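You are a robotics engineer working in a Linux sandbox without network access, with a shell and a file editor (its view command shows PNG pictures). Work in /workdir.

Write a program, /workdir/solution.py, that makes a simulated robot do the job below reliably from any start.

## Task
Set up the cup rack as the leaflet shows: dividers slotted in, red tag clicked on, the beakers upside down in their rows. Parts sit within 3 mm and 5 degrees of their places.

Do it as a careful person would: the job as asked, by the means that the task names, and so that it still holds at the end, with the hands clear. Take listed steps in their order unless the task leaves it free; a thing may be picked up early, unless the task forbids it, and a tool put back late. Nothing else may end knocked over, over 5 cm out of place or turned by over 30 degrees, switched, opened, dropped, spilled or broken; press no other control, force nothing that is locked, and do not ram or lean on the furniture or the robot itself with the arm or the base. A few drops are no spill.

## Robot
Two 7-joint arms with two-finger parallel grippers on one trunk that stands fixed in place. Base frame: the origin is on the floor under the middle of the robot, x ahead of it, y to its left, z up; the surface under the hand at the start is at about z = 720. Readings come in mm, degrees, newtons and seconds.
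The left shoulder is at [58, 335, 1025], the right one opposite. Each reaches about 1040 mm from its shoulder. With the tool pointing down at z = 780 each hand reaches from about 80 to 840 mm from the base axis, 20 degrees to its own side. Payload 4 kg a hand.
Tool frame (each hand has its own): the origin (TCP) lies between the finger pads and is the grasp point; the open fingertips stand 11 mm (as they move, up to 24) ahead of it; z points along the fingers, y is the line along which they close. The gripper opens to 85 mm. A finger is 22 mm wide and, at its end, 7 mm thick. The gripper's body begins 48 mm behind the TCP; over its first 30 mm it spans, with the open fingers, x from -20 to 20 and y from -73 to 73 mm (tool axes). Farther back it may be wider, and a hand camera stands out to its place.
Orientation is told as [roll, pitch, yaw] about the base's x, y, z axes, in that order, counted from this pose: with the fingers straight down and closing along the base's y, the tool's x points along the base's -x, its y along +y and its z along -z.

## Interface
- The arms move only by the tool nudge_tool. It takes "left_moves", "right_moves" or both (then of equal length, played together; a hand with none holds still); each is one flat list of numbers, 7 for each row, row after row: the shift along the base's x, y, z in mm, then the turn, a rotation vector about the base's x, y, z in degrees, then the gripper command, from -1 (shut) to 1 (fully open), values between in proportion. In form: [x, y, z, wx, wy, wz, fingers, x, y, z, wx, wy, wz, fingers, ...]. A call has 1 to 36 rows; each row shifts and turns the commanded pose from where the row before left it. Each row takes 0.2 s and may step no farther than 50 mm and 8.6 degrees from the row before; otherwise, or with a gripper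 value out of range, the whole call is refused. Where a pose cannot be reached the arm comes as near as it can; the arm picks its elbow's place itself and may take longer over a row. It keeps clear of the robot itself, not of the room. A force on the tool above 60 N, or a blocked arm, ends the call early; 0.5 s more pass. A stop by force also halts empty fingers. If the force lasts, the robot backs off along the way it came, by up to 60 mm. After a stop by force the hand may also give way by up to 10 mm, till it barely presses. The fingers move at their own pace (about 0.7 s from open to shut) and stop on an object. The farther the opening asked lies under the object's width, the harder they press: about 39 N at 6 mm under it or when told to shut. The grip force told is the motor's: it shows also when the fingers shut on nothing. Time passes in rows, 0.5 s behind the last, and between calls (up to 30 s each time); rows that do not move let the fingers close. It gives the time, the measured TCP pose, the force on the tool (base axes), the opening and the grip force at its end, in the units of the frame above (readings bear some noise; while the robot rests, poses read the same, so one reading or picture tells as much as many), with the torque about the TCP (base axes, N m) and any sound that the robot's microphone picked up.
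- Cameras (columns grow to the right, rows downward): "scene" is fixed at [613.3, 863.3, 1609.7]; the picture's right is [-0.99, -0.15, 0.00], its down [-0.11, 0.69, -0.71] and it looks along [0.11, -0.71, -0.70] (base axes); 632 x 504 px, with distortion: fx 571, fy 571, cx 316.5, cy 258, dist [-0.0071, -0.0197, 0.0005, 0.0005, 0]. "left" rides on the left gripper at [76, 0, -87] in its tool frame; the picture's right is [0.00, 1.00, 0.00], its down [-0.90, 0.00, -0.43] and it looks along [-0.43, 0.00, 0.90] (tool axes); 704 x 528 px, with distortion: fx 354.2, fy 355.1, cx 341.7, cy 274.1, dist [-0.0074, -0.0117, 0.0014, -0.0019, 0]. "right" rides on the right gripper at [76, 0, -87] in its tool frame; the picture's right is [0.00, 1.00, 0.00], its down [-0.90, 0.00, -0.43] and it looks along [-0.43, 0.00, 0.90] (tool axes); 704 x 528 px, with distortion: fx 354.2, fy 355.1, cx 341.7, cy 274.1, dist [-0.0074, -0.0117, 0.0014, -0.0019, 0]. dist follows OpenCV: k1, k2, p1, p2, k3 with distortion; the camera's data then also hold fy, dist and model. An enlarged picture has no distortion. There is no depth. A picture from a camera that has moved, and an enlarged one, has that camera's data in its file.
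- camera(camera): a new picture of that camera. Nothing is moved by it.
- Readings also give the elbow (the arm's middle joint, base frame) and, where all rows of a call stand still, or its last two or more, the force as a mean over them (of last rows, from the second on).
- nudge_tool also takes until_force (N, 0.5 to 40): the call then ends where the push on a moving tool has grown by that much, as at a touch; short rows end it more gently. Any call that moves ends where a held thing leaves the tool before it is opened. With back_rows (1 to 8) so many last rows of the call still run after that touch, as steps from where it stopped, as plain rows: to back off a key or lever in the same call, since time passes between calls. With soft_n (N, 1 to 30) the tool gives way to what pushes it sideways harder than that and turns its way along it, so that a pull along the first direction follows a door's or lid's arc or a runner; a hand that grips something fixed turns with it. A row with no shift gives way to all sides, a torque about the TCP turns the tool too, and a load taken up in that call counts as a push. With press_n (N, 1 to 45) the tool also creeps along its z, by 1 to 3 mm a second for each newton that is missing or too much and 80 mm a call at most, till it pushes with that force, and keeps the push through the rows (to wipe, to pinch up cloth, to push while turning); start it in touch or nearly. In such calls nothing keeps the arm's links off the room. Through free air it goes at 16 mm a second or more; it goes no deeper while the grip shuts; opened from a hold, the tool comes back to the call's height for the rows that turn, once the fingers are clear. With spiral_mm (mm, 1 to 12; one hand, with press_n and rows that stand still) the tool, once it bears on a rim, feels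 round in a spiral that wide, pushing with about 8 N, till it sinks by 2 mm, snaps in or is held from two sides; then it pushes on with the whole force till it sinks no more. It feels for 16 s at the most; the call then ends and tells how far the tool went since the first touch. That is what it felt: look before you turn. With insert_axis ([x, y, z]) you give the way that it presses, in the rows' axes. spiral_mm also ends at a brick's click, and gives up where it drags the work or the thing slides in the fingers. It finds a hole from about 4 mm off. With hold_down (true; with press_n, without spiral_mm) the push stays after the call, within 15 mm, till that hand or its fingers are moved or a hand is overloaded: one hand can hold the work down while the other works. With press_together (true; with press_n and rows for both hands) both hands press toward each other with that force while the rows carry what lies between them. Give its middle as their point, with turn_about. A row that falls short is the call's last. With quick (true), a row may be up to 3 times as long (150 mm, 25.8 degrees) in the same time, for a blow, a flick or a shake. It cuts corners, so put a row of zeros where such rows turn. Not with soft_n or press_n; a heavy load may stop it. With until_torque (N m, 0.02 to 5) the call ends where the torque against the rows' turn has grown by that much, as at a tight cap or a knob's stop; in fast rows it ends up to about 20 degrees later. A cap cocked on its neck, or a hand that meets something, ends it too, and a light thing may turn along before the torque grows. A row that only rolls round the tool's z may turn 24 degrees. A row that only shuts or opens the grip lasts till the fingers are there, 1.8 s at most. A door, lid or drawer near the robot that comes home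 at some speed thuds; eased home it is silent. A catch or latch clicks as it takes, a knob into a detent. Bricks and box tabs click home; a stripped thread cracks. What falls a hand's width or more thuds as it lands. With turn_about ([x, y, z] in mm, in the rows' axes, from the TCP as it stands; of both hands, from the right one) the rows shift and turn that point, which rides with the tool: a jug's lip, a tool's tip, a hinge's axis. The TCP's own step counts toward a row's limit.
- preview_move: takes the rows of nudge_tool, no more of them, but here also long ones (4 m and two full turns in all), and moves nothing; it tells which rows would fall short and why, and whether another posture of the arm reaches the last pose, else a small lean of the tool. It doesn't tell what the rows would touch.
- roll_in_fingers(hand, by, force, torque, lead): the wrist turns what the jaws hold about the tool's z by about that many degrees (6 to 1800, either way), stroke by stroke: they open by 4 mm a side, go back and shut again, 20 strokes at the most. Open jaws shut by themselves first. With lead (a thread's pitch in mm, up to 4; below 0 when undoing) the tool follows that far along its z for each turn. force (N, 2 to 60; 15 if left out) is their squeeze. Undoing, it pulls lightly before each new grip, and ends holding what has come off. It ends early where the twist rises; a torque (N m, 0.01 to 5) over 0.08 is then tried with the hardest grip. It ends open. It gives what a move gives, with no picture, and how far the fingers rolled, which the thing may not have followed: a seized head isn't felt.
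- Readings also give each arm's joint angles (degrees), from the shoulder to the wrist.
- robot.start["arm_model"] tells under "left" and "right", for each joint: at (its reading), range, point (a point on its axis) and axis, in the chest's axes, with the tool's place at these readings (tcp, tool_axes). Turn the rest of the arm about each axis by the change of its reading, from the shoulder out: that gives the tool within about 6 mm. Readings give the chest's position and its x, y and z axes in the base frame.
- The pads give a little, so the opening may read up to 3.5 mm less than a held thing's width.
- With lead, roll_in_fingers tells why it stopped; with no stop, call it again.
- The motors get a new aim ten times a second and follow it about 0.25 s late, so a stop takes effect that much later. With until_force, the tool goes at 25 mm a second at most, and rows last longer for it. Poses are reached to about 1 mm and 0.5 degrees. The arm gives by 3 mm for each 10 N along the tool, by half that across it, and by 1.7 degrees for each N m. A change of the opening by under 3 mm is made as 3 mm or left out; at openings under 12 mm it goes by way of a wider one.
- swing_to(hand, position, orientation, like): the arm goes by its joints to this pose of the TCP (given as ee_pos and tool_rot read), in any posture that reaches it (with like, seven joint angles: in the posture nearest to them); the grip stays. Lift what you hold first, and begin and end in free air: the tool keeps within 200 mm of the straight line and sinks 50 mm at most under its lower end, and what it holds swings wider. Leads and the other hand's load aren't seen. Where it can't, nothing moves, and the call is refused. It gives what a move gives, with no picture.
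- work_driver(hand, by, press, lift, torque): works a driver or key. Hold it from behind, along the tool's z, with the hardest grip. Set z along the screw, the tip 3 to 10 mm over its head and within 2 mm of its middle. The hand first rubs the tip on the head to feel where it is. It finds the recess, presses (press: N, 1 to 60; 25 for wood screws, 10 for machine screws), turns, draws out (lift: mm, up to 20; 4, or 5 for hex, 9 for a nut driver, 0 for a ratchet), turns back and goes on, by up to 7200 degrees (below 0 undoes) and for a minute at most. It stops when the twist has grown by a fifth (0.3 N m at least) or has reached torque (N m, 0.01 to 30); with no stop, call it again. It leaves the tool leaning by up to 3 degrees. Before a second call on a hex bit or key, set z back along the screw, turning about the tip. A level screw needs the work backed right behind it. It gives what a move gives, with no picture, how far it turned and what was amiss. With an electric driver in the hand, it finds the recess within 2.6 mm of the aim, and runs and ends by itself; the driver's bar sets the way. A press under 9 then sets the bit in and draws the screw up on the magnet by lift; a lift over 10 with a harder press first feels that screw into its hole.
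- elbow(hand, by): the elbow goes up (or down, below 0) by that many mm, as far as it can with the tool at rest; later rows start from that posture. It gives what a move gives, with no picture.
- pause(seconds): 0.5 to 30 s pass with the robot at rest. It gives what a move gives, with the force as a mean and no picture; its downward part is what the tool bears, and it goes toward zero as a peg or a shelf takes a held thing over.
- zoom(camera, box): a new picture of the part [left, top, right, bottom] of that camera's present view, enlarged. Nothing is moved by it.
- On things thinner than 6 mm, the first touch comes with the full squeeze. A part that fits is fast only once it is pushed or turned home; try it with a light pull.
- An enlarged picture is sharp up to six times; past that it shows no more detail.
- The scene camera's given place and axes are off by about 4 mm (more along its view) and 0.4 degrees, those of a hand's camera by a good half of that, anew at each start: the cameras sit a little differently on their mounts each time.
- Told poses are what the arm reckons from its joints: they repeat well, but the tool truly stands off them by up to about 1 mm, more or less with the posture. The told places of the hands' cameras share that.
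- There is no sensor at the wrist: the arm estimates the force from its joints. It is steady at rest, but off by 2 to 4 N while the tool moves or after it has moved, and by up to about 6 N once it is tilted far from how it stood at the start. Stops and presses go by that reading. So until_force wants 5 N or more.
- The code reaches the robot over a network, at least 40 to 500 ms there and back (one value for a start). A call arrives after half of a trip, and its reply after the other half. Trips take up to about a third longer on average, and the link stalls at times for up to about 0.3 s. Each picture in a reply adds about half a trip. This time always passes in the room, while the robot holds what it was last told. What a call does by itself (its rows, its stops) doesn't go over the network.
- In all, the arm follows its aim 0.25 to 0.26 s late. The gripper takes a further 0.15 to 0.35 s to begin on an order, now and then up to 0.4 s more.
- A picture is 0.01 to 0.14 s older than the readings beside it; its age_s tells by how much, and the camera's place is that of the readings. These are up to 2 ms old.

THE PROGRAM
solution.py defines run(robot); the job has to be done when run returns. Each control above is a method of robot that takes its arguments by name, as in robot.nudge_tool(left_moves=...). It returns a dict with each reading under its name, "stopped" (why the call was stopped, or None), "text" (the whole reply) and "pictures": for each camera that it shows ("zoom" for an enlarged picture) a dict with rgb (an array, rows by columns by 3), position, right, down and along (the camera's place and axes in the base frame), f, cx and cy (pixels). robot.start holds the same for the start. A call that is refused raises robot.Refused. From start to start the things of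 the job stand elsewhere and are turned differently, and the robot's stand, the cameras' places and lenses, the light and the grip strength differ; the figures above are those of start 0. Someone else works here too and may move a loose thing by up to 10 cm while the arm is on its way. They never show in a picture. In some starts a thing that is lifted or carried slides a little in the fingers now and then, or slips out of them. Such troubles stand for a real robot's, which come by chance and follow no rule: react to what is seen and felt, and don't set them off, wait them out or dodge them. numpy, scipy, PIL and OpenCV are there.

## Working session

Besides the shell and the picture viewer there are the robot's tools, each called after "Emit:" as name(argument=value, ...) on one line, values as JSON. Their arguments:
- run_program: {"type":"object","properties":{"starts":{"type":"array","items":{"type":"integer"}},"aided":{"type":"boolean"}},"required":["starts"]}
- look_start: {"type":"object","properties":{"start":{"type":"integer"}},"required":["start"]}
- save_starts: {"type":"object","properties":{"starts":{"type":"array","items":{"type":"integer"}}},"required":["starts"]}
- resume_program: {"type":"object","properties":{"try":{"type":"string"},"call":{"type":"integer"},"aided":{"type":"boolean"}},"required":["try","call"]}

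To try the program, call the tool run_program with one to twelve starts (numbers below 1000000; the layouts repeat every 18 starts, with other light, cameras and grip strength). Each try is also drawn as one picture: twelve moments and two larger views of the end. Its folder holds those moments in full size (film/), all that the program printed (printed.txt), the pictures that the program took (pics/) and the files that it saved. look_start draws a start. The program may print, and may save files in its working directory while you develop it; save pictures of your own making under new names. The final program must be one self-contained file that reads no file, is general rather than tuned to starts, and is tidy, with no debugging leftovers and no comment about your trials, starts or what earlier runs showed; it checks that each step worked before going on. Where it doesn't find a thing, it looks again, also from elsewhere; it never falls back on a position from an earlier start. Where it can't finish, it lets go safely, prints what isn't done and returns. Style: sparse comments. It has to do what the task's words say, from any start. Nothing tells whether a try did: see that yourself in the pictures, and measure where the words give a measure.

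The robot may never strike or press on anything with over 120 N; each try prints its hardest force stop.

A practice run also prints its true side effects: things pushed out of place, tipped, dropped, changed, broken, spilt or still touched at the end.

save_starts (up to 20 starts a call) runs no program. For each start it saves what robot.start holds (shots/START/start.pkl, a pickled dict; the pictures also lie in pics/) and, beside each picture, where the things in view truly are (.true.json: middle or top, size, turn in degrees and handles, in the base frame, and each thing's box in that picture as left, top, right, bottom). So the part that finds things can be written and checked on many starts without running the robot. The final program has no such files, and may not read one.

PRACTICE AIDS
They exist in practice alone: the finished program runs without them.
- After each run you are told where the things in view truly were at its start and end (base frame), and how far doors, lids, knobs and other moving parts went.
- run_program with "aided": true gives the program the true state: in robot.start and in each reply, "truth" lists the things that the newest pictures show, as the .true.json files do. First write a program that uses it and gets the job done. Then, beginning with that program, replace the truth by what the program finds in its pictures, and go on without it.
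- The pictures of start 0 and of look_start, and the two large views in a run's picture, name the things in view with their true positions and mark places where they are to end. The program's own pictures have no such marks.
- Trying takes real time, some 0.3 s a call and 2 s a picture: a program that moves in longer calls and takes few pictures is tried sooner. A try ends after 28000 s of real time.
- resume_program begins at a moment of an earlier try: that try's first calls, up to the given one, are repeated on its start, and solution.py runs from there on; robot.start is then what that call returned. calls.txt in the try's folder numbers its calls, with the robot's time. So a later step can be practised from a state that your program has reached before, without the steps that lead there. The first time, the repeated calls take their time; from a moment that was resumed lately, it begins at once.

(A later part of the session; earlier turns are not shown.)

View /tmp/m0.png

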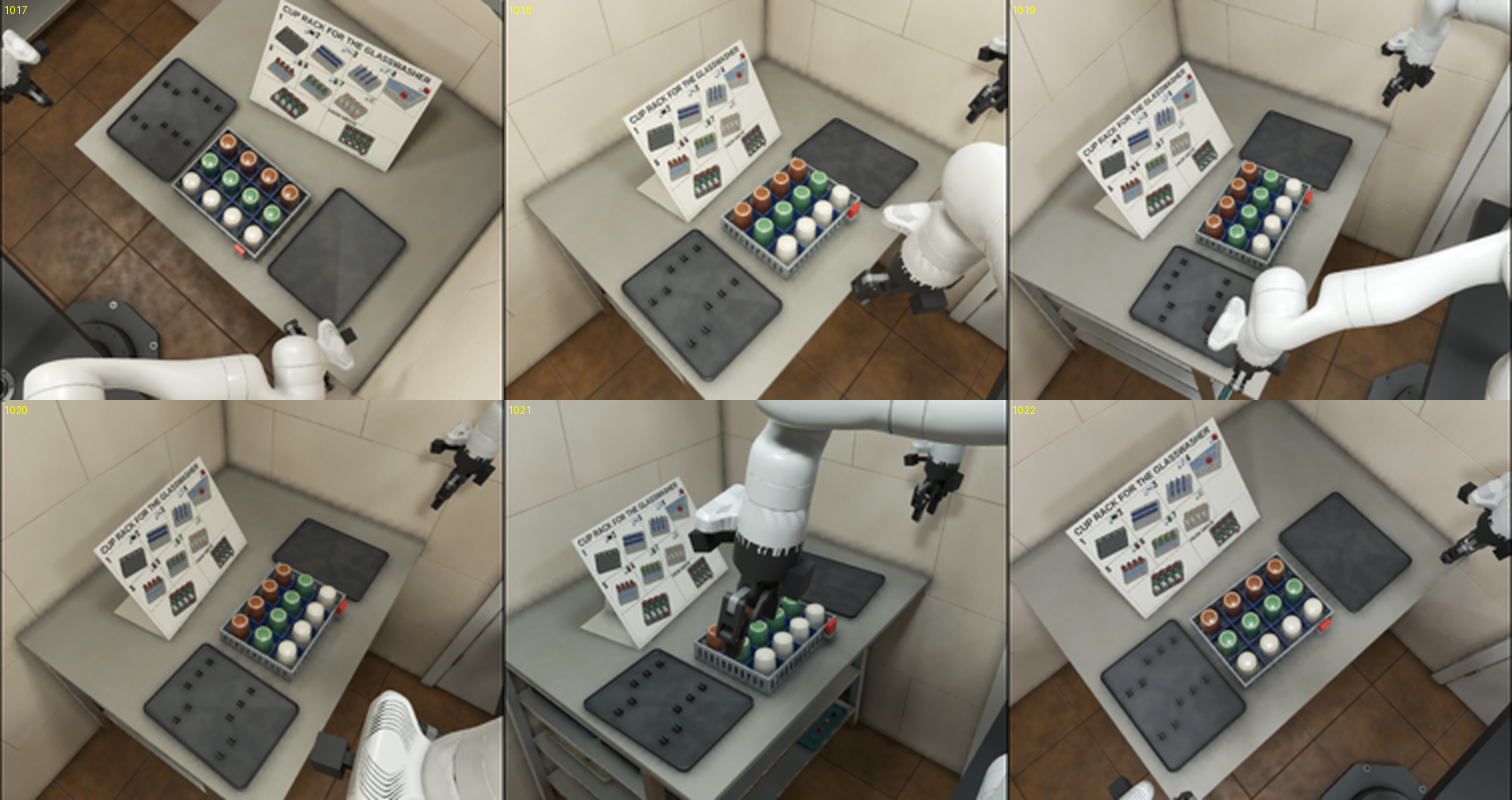

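View /tmp/m1.png

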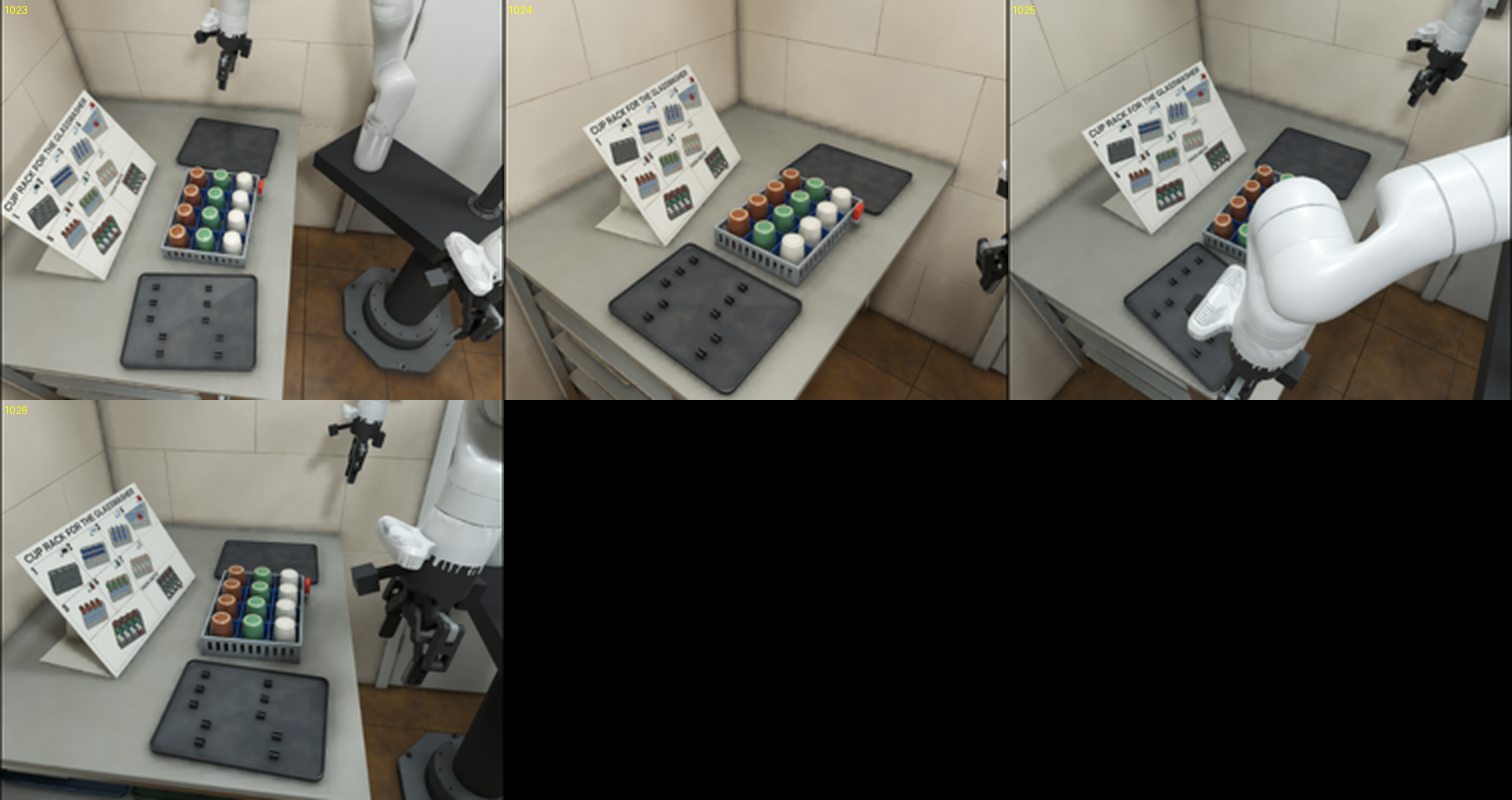

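Emit:
run_program(starts=[1027,1028,1029,1030,1031,1032,1033,1034,1035,1036])

```text
start 1027: the program ran to its end; ended at 894 s after 393 calls; force stops 0; side effects: none; picture: runs/071_start1027/film.png
truly, at the start (base frame, mm): 
truly, at the end (base frame, mm): cup rack middle [698.0, 41.0, 747.0], turned -94.0 degrees; long divider middle [741.0, 38.0, 749.0], turned 86.0 degrees; long divider middle [672.0, 42.0, 749.0], turned 86.0 degrees; short divider middle [710.0, 109.0, 749.0], turned 176.0 degrees; short divider middle [706.0, 40.0, 749.0], turned 176.0 degrees; short divider middle [702.0, -29.0, 749.0], turned 176.0 degrees; espresso beaker middle [635.0, 10.0, 765.0], turned 22.0 degrees; espresso beaker middle [645.0, 149.0, 765.0], turned 21.0 degrees; espresso beaker middle [640.0, 80.0, 765.0], turned 21.0 degrees; espresso beaker middle [631.0, -59.0, 765.0], turned 21.0 degrees; espresso beaker middle [714.0, 143.0, 765.0], turned 37.0 degrees; espresso beaker middle [700.0, -63.0, 765.0], turned 36.0 degrees; espresso beaker middle [705.0, 6.0, 765.0], turned 22.0 degrees; espresso beaker middle [709.0, 74.0, 765.0], turned 6.0 degrees; espresso beaker middle [778.0, 70.0, 765.0], turned 22.0 degrees; espresso beaker middle [773.0, 2.0, 765.0], turned 22.0 degrees
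the rack is set up

start 1028: the program ran to its end; ended at 877 s after 409 calls; force stops 0; side effects: none; picture: runs/071_start1028/film.png
truly, at the start (base frame, mm): cup rack middle [717.0, -16.0, 747.0], turned -90.0 degrees; long divider middle [715.0, 361.0, 747.0], turned -175.0 degrees; long divider middle [718.0, 323.0, 747.0], turned -175.0 degrees; short divider middle [757.0, 286.0, 747.0], turned -175.0 degrees; short divider middle [761.0, 247.0, 747.0], turned -175.0 degrees; short divider middle [764.0, 207.0, 747.0], turned -175.0 degrees; espresso beaker middle [617.0, -306.0, 763.0], turned 0.0 degrees; espresso beaker middle [617.0, -232.0, 763.0], turned 0.0 degrees; espresso beaker middle [763.0, -380.0, 763.0], turned 0.0 degrees; espresso beaker middle [617.0, -380.0, 763.0], turned 0.0 degrees; espresso beaker middle [836.0, -306.0, 763.0], turned 0.0 degrees; espresso beaker middle [836.0, -232.0, 763.0], turned 0.0 degrees; espresso beaker middle [763.0, -306.0, 763.0], turned 0.0 degrees; espresso beaker middle [763.0, -232.0, 763.0], turned 0.0 degrees; espresso beaker middle [690.0, -306.0, 763.0], turned 0.0 degrees; espresso beaker middle [690.0, -232.0, 763.0], turned 0.0 degrees
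truly, at the end (base frame, mm): cup rack middle [716.0, -16.0, 747.0], turned -90.0 degrees; long divider middle [760.0, -15.0, 749.0], turned 90.0 degrees; long divider middle [691.0, -16.0, 749.0], turned 90.0 degrees; short divider middle [725.0, 53.0, 749.0], turned -180.0 degrees; short divider middle [725.0, -15.0, 749.0], turned 180.0 degrees; short divider middle [725.0, -85.0, 749.0], turned -180.0 degrees; espresso beaker middle [656.0, -50.0, 765.0], turned 30.0 degrees; espresso beaker middle [657.0, 18.0, 765.0], turned 30.0 degrees; espresso beaker middle [657.0, 88.0, 765.0], turned 30.0 degrees; espresso beaker middle [655.0, -118.0, 765.0], turned 30.0 degrees; espresso beaker middle [725.0, -50.0, 765.0], turned 15.0 degrees; espresso beaker middle [724.0, -119.0, 765.0], turned 45.0 degrees; espresso beaker middle [725.0, 88.0, 765.0], turned 30.0 degrees; espresso beaker middle [726.0, 18.0, 765.0], turned 30.0 degrees; espresso beaker middle [795.0, -49.0, 765.0], turned 30.0 degrees; espresso beaker middle [794.0, 19.0, 765.0], turned 46.0 degrees
the rack is set up

start 1029: the program ran to its end; ended at 858 s after 441 calls; force stops 0; side effects: none; picture: runs/071_start1029/film.png
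truly, at the start (base frame, mm): 
truly, at the end (base frame, mm): cup rack middle [717.0, -17.0, 747.0], turned -90.0 degrees; long divider middle [691.0, -17.0, 749.0], turned 90.0 degrees; long divider middle [760.0, -16.0, 749.0], turned 90.0 degrees; short divider middle [726.0, 52.0, 749.0], turned -180.0 degrees; short divider middle [725.0, -17.0, 749.0], turned -180.0 degrees; short divider middle [725.0, -86.0, 749.0], turned -180.0 degrees; espresso beaker middle [657.0, -50.0, 765.0], turned 25.0 degrees; espresso beaker middle [657.0, 19.0, 765.0], turned 30.0 degrees; espresso beaker middle [657.0, 86.0, 765.0], turned 30.0 degrees; espresso beaker middle [657.0, -119.0, 765.0], turned 29.0 degrees; espresso beaker middle [727.0, -50.0, 765.0], turned 15.0 degrees; espresso beaker middle [725.0, -120.0, 765.0], turned 44.0 degrees; espresso beaker middle [726.0, 17.0, 765.0], turned 30.0 degrees; espresso beaker middle [724.0, 87.0, 765.0], turned 30.0 degrees; espresso beaker middle [795.0, -119.0, 765.0], turned 31.0 degrees; espresso beaker middle [795.0, 19.0, 765.0], turned 44.0 degrees
brown beaker 1: it does not go in
the rack is set up

start 1030: the program ran to its end; ended at 677 s after 386 calls; force stops 0; side effects: none; picture: runs/071_start1030/film.png
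truly, at the start (base frame, mm): 
truly, at the end (base frame, mm): cup rack middle [715.0, 35.0, 747.0], turned -90.0 degrees; long divider middle [758.0, 35.0, 749.0], turned 90.0 degrees; long divider middle [690.0, 35.0, 749.0], turned 90.0 degrees; short divider middle [724.0, 104.0, 749.0], turned 180.0 degrees; short divider middle [724.0, 35.0, 749.0], turned 180.0 degrees; short divider middle [724.0, -34.0, 749.0], turned 180.0 degrees; espresso beaker middle [656.0, 70.0, 765.0], turned 31.0 degrees; espresso beaker middle [656.0, 1.0, 765.0], turned 15.0 degrees; espresso beaker middle [655.0, 139.0, 765.0], turned 16.0 degrees; espresso beaker middle [654.0, -68.0, 765.0], turned 31.0 degrees; espresso beaker middle [725.0, 137.0, 765.0], turned 15.0 degrees; espresso beaker middle [725.0, 70.0, 765.0], turned 16.0 degrees; espresso beaker middle [724.0, -68.0, 765.0], turned 46.0 degrees; espresso beaker middle [724.0, 2.0, 765.0], turned 31.0 degrees; espresso beaker middle [793.0, 0.0, 765.0], turned 31.0 degrees; espresso beaker middle [793.0, 70.0, 765.0], turned 31.0 degrees
the rack is set up

start 1031: the program ran to its end; ended at 848 s after 450 calls; force stops 0; side effects: none; picture: runs/071_start1031/film.png
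truly, at the start (base frame, mm): 
truly, at the end (base frame, mm): cup rack middle [717.0, -16.0, 747.0], turned -90.0 degrees; long divider middle [760.0, -16.0, 749.0], turned 90.0 degrees; long divider middle [691.0, -16.0, 749.0], turned 90.0 degrees; short divider middle [725.0, 53.0, 749.0], turned -180.0 degrees; short divider middle [725.0, -85.0, 749.0], turned -180.0 degrees; short divider middle [725.0, -16.0, 749.0], turned -180.0 degrees; espresso beaker middle [656.0, -51.0, 765.0], turned 28.0 degrees; espresso beaker middle [657.0, 19.0, 765.0], turned 29.0 degrees; espresso beaker middle [656.0, 88.0, 765.0], turned 29.0 degrees; espresso beaker middle [655.0, -120.0, 765.0], turned 49.0 degrees; espresso beaker middle [725.0, 87.0, 765.0], turned 58.0 degrees; espresso beaker middle [725.0, -119.0, 765.0], turned 43.0 degrees; espresso beaker middle [726.0, -51.0, 765.0], turned 29.0 degrees; espresso beaker middle [726.0, 19.0, 765.0], turned 28.0 degrees; espresso beaker middle [793.0, 89.0, 765.0], turned 44.0 degrees; espresso beaker middle [794.0, -50.0, 765.0], turned 13.0 degrees
right short divider: the left hand did not arrive (stopped in row 6 (left hand): the held thing left the tool; the commanded pose is now the measured one)
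right short divider: it had to be freed first
middle short divider: it had to be freed first
white beaker 4: the right hand did not arrive (stopped in row 3 (right hand): the held thing left the tool; the commanded pose is now the measured one)
the rack is set up

start 1032: the program ran to its end; ended at 661 s after 371 calls; force stops 0; side effects: none; picture: runs/071_start1032/film.png
truly, at the start (base frame, mm): 
truly, at the end (base frame, mm): cup rack middle [705.0, -6.0, 747.0], turned -87.0 degrees; long divider middle [748.0, -3.0, 749.0], turned 93.0 degrees; long divider middle [679.0, -7.0, 749.0], turned 93.0 degrees; short divider middle [710.0, 63.0, 749.0], turned -177.0 degrees; short divider middle [714.0, -6.0, 749.0], turned -177.0 degrees; short divider middle [717.0, -74.0, 749.0], turned -176.0 degrees; espresso beaker middle [648.0, -44.0, 765.0], turned 32.0 degrees; espresso beaker middle [643.0, 25.0, 765.0], turned 32.0 degrees; espresso beaker middle [640.0, 94.0, 765.0], turned 35.0 degrees; espresso beaker middle [651.0, -112.0, 765.0], turned 32.0 degrees; espresso beaker middle [708.0, 98.0, 765.0], turned 63.0 degrees; espresso beaker middle [720.0, -109.0, 765.0], turned 48.0 degrees; espresso beaker middle [713.0, 29.0, 765.0], turned 62.0 degrees; espresso beaker middle [716.0, -40.0, 765.0], turned 18.0 degrees; espresso beaker middle [782.0, 33.0, 765.0], turned 48.0 degrees; espresso beaker middle [785.0, -37.0, 765.0], turned 17.0 degrees
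white beaker 1: the right hand did not arrive (stopped in row 3 (right hand): the held thing left the tool; the commanded pose is now the measured one)
the rack is set up

start 1033: the program ran to its end; ended at 732 s after 445 calls; force stops 0; side effects: none; picture: runs/071_start1033/film.png
truly, at the start (base frame, mm): 
truly, at the end (base frame, mm): cup rack middle [579.0, -438.0, 747.0], turned -136.0 degrees; long divider middle [561.0, -418.0, 749.0], turned 44.0 degrees; long divider middle [609.0, -468.0, 749.0], turned 44.0 degrees; short divider middle [635.0, -395.0, 749.0], turned 134.0 degrees; short divider middle [586.0, -443.0, 749.0], turned 134.0 degrees; short divider middle [536.0, -491.0, 749.0], turned 135.0 degrees; espresso beaker middle [463.0, -466.0, 765.0], turned -13.0 degrees; espresso beaker middle [561.0, -369.0, 765.0], turned -12.0 degrees; espresso beaker middle [611.0, -322.0, 765.0], turned -13.0 degrees; espresso beaker middle [513.0, -419.0, 765.0], turned 17.0 degrees; espresso beaker middle [510.0, -515.0, 765.0], turned 17.0 degrees; espresso beaker middle [561.0, -468.0, 765.0], turned -13.0 degrees; espresso beaker middle [659.0, -371.0, 765.0], turned 2.0 degrees; espresso beaker middle [609.0, -419.0, 765.0], turned 2.0 degrees; espresso beaker middle [559.0, -565.0, 765.0], turned 17.0 degrees; espresso beaker middle [607.0, -517.0, 765.0], turned -13.0 degrees
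the rack is set up

start 1034: the program ran to its end; ended at 600 s after 360 calls; force stops 0; side effects: none; picture: runs/071_start1034/film.png
truly, at the start (base frame, mm): cup rack middle [717.0, -16.0, 747.0], turned -90.0 degrees; long divider middle [727.0, 356.0, 747.0], turned 180.0 degrees; long divider middle [727.0, 318.0, 747.0], turned 180.0 degrees; short divider middle [763.0, 278.0, 747.0], turned 180.0 degrees; short divider middle [763.0, 238.0, 747.0], turned 180.0 degrees; short divider middle [763.0, 198.0, 747.0], turned 180.0 degrees; espresso beaker middle [617.0, -306.0, 763.0], turned 0.0 degrees; espresso beaker middle [617.0, -232.0, 763.0], turned 0.0 degrees; espresso beaker middle [763.0, -380.0, 763.0], turned 0.0 degrees; espresso beaker middle [617.0, -380.0, 763.0], turned 0.0 degrees; espresso beaker middle [836.0, -306.0, 763.0], turned 0.0 degrees; espresso beaker middle [836.0, -232.0, 763.0], turned 0.0 degrees; espresso beaker middle [763.0, -306.0, 763.0], turned 0.0 degrees; espresso beaker middle [763.0, -232.0, 763.0], turned 0.0 degrees; espresso beaker middle [690.0, -306.0, 763.0], turned 0.0 degrees; espresso beaker middle [690.0, -232.0, 763.0], turned 0.0 degrees
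truly, at the end (base frame, mm): cup rack middle [716.0, -16.0, 747.0], turned -90.0 degrees; long divider middle [690.0, -16.0, 749.0], turned 90.0 degrees; long divider middle [759.0, -16.0, 749.0], turned 90.0 degrees; short divider middle [724.0, 53.0, 749.0], turned -180.0 degrees; short divider middle [724.0, -16.0, 749.0], turned -180.0 degrees; short divider middle [724.0, -84.0, 749.0], turned 180.0 degrees; espresso beaker middle [656.0, -50.0, 765.0], turned 30.0 degrees; espresso beaker middle [656.0, 20.0, 765.0], turned 30.0 degrees; espresso beaker middle [655.0, 88.0, 765.0], turned 31.0 degrees; espresso beaker middle [656.0, -118.0, 765.0], turned 30.0 degrees; espresso beaker middle [724.0, -50.0, 765.0], turned 16.0 degrees; espresso beaker middle [725.0, -120.0, 765.0], turned 45.0 degrees; espresso beaker middle [725.0, 87.0, 765.0], turned 45.0 degrees; espresso beaker middle [725.0, 19.0, 765.0], turned 30.0 degrees; espresso beaker middle [793.0, -50.0, 765.0], turned 30.0 degrees; espresso beaker middle [793.0, 20.0, 765.0], turned 46.0 degrees
the rack is set up

start 1035: the program ran to its end; ended at 753 s after 429 calls; force stops 0; side effects: none; picture: runs/071_start1035/film.png
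truly, at the start (base frame, mm): cup rack middle [682.0, -116.0, 747.0], turned -90.0 degrees; long divider middle [723.0, 253.0, 747.0], turned -178.0 degrees; long divider middle [725.0, 215.0, 747.0], turned -178.0 degrees; short divider middle [762.0, 176.0, 747.0], turned -178.0 degrees; short divider middle [764.0, 136.0, 747.0], turned -178.0 degrees; short divider middle [765.0, 96.0, 747.0], turned -178.0 degrees; espresso beaker middle [617.0, -406.0, 763.0], turned 0.0 degrees; espresso beaker middle [617.0, -332.0, 763.0], turned 0.0 degrees; espresso beaker middle [763.0, -480.0, 763.0], turned 0.0 degrees; espresso beaker middle [617.0, -480.0, 763.0], turned 0.0 degrees; espresso beaker middle [836.0, -406.0, 763.0], turned 0.0 degrees; espresso beaker middle [836.0, -332.0, 763.0], turned 0.0 degrees; espresso beaker middle [763.0, -406.0, 763.0], turned 0.0 degrees; espresso beaker middle [763.0, -332.0, 763.0], turned 0.0 degrees; espresso beaker middle [690.0, -406.0, 763.0], turned 0.0 degrees; espresso beaker middle [690.0, -332.0, 763.0], turned 0.0 degrees
truly, at the end (base frame, mm): cup rack middle [681.0, -116.0, 747.0], turned -90.0 degrees; long divider middle [655.0, -116.0, 749.0], turned 90.0 degrees; long divider middle [724.0, -116.0, 749.0], turned 90.0 degrees; short divider middle [689.0, -47.0, 749.0], turned -180.0 degrees; short divider middle [689.0, -116.0, 749.0], turned -180.0 degrees; short divider middle [690.0, -185.0, 749.0], turned -180.0 degrees; espresso beaker middle [621.0, -82.0, 765.0], turned 46.0 degrees; espresso beaker middle [621.0, -12.0, 765.0], turned 31.0 degrees; espresso beaker middle [621.0, -219.0, 765.0], turned -16.0 degrees; espresso beaker middle [621.0, -151.0, 765.0], turned 60.0 degrees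; espresso beaker middle [690.0, -220.0, 765.0], turned 1.0 degrees; espresso beaker middle [690.0, -151.0, 765.0], turned 30.0 degrees; espresso beaker middle [689.0, -81.0, 765.0], turned 31.0 degrees; espresso beaker middle [689.0, -13.0, 765.0], turned 45.0 degrees; espresso beaker middle [758.0, -81.0, 765.0], turned 30.0 degrees; espresso beaker middle [757.0, -11.0, 765.0], turned 31.0 degrees
the rack is set up

start 1036: the program ran to its end; ended at 743 s after 397 calls; force stops 0; side effects: none; picture: runs/071_start1036/film.png
truly, at the start (base frame, mm): cup rack middle [717.0, -116.0, 747.0], turned -90.0 degrees; long divider middle [731.0, 269.0, 747.0], turned 179.0 degrees; long divider middle [731.0, 231.0, 747.0], turned 179.0 degrees; short divider middle [766.0, 190.0, 747.0], turned 179.0 degrees; short divider middle [766.0, 150.0, 747.0], turned 179.0 degrees; short divider middle [765.0, 110.0, 747.0], turned 179.0 degrees; espresso beaker middle [617.0, -406.0, 763.0], turned 0.0 degrees; espresso beaker middle [617.0, -332.0, 763.0], turned 0.0 degrees; espresso beaker middle [763.0, -480.0, 763.0], turned 0.0 degrees; espresso beaker middle [617.0, -480.0, 763.0], turned 0.0 degrees; espresso beaker middle [836.0, -406.0, 763.0], turned 0.0 degrees; espresso beaker middle [836.0, -332.0, 763.0], turned 0.0 degrees; espresso beaker middle [763.0, -406.0, 763.0], turned 0.0 degrees; espresso beaker middle [763.0, -332.0, 763.0], turned 0.0 degrees; espresso beaker middle [690.0, -406.0, 763.0], turned 0.0 degrees; espresso beaker middle [690.0, -332.0, 763.0], turned 0.0 degrees
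truly, at the end (base frame, mm): cup rack middle [717.0, -116.0, 747.0], turned -90.0 degrees; long divider middle [690.0, -115.0, 749.0], turned 90.0 degrees; long divider middle [759.0, -116.0, 749.0], turned -90.0 degrees; short divider middle [725.0, -47.0, 749.0], turned 180.0 degrees; short divider middle [725.0, -116.0, 749.0], turned 180.0 degrees; short divider middle [725.0, -184.0, 749.0], turned 180.0 degrees; espresso beaker middle [656.0, -151.0, 765.0], turned 30.0 degrees; espresso beaker middle [656.0, -83.0, 765.0], turned 30.0 degrees; espresso beaker middle [656.0, -11.0, 765.0], turned 30.0 degrees; espresso beaker middle [656.0, -220.0, 765.0], turned -1.0 degrees; espresso beaker middle [726.0, -219.0, 765.0], turned 60.0 degrees; espresso beaker middle [725.0, -150.0, 765.0], turned 31.0 degrees; espresso beaker middle [726.0, -12.0, 765.0], turned 46.0 degrees; espresso beaker middle [725.0, -82.0, 765.0], turned 30.0 degrees; espresso beaker middle [795.0, -13.0, 765.0], turned 50.0 degrees; espresso beaker middle [795.0, -82.0, 765.0], turned 31.0 degrees
the rack is set up
```

```bash
cd /workdir && cat > dev/measure_071.py <<'EOF'
import numpy as np
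D={
1027:((698,41,-94),[(741,38,86),(672,42,86)],[(710,109,176),(706,40,176),(702,-29,176)],[(635,10),(645,149),(640,80),(631,-59),(714,143),(700,-63),(705,6),(709,74),(778,70),(773,2)]),
1028:((716,-16,-90),[(760,-15,90),(691,-16,90)],[(725,53,180),(725,-15,180),(725,-85,180)],[(656,-50),(657,18),(657,88),(655,-118),(725,-50),(724,-119),(725,88),(726,18),(795,-49),(794,19)]),
1029:((717,-17,-90),[(691,-17,90),(760,-16,90)],[(726,52,180),(725,-17,180),(725,-86,180)],[(657,-50),(657,19),(657,86),(657,-119),(727,-50),(725,-120),(726,17),(724,87),(795,-119),(795,19)]),
1030:((715,35,-90),[(758,35,90),(690,35,90)],[(724,104,180),(724,35,180),(724,-34,180)],[(656,70),(656,1),(655,139),(654,-68),(725,137),(725,70),(724,-68),(724,2),(793,0),(793,70)]),
1031:((717,-16,-90),[(760,-16,90),(691,-16,90)],[(725,53,180),(725,-85,180),(725,-16,180)],[(656,-51),(657,19),(656,88),(655,-120),(725,87),(725,-119),(726,-51),(726,19),(793,89),(794,-50)]),
1032:((705,-6,-87),[(748,-3,93),(679,-7,93)],[(710,63,-177),(714,-6,-177),(717,-74,-176)],[(648,-44),(643,25),(640,94),(651,-112),(708,98),(720,-109),(713,29),(716,-40),(782,33),(785,-37)]),
1033:((579,-438,-136),[(561,-418,44),(609,-468,44)],[(635,-395,134),(586,-443,134),(536,-491,135)],[(463,-466),(561,-369),(611,-322),(513,-419),(510,-515),(561,-468),(659,-371),(609,-419),(559,-565),(607,-517)]),
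1034:((716,-16,-90),[(690,-16,90),(759,-16,90)],[(724,53,180),(724,-16,180),(724,-84,180)],[(656,-50),(656,20),(655,88),(656,-118),(724,-50),(725,-120),(725,87),(725,19),(793,-50),(793,20)]),
1035:((681,-116,-90),[(655,-116,90),(724,-116,90)],[(689,-47,180),(689,-116,180),(690,-185,180)],[(621,-82),(621,-12),(621,-219),(621,-151),(690,-220),(690,-151),(689,-81),(689,-13),(758,-81),(757,-11)]),
1036:((717,-116,-90),[(690,-115,90),(759,-116,-90)],[(725,-47,180),(725,-116,180),(725,-184,180)],[(656,-151),(656,-83),(656,-11),(656,-220),(726,-219),(725,-150),(726,-12),(725,-82),(795,-13),(795,-82)]),
}
cells=np.array([(u,v) for u in(-103.5,-34.5,34.5,103.5) for v in(-69,0,69)])
for s,(r,L,S,B) in D.items():
    a=np.radians(r[2]); R=np.array([[np.cos(a),np.sin(a)],[-np.sin(a),np.cos(a)]])
    f=lambda P:(np.array(P)[:,:2]-r[:2])@R.T-(0,8.3)
    e=lambda P,T:np.linalg.norm(f(P)[:,None]-np.array(T)[None],axis=2).min(1).max()
    ang=max(abs((p[2]-r[2]+45)%90-45) for p in L+S)
    print(s,'long %.1f short %.1f turn %d beakers %.1f'%(e(L,[(0,34.5),(0,-34.5)]),e(S,[(-69,0),(0,0),(69,0)]),ang,e(B,cells)))
EOF
python3 dev/measure_071.py
python3 - <<'EOF'
import glob
from PIL import Image, ImageDraw
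t=[]
for s in range(1027,1037):
    p=sorted(p for p in glob.glob(f'runs/071_start{s}/pics/*.png') if 'zoom' not in p and 'scene' not in p)[-1]
    im=Image.open(p).convert('RGB').crop((130,20,590,380)); ImageDraw.Draw(im).text((4,4),str(s),fill=(255,255,0)); t.append(im)
m=Image.new('RGB',(460*4,360*3))
for i,x in enumerate(t): m.paste(x,((i%4)*460,(i//4)*360))
m.save('/tmp/m.png')
EOF
grep -n "click\|snap" solution.py
```

```text
1027 long 0.8 short 1.1 turn 0 beakers 1.3
1028 long 1.6 short 1.2 turn 0 beakers 2.3
1029 long 1.0 short 0.7 turn 0 beakers 2.3
1030 long 1.2 short 0.7 turn 0 beakers 2.3
1031 long 0.2 short 0.3 turn 0 beakers 2.0
1032 long 0.8 short 0.8 turn 1 beakers 1.8
1033 long 1.2 short 1.6 turn 1 beakers 1.5
1034 long 0.2 short 1.0 turn 0 beakers 1.7
1035 long 0.2 short 0.7 turn 0 beakers 2.0
1036 long 1.3 short 1.0 turn 0 beakers 1.5
534:def snap(view, edges, pose, reach):
568:            normal, offset, found = snap(view, edges, pose, reach)
1244:        self.breakage = self.snapped = False
1257:        self.snapped = (self.snapped or heard(reply, "snap", "click")) and not heard(reply, "pop")
2254:        """Pushes the tag harder and harder, giving way to the side, till it is heard to snap."""
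2259:            if self.snapped or push[2] > 45 or self.move(arm, [frame((*0.15 * push[:2], -3)) @ arm.aim], (1.5, 2))["stopped"]:
2296:        self.snapped = False
2299:        return self.snapped
2436:            tag = self.snapped and self.find("tag")
```

View /tmp/m.png

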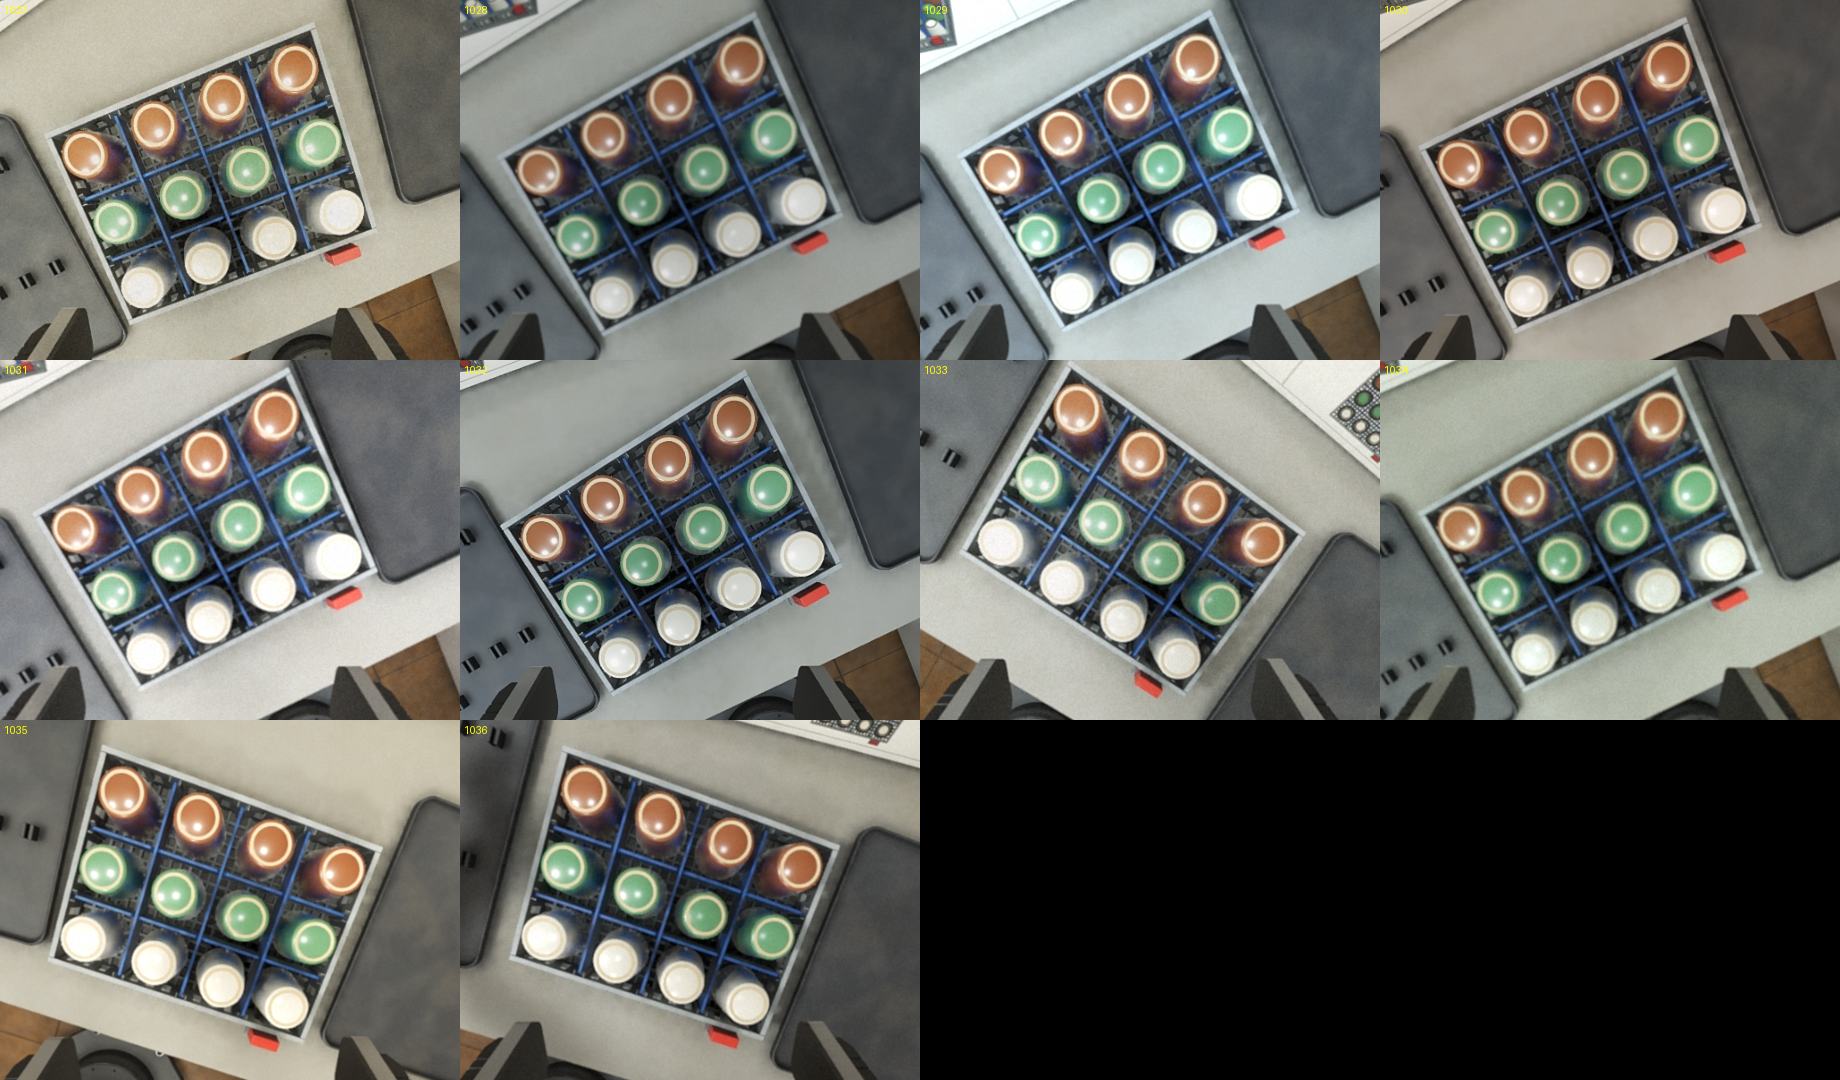

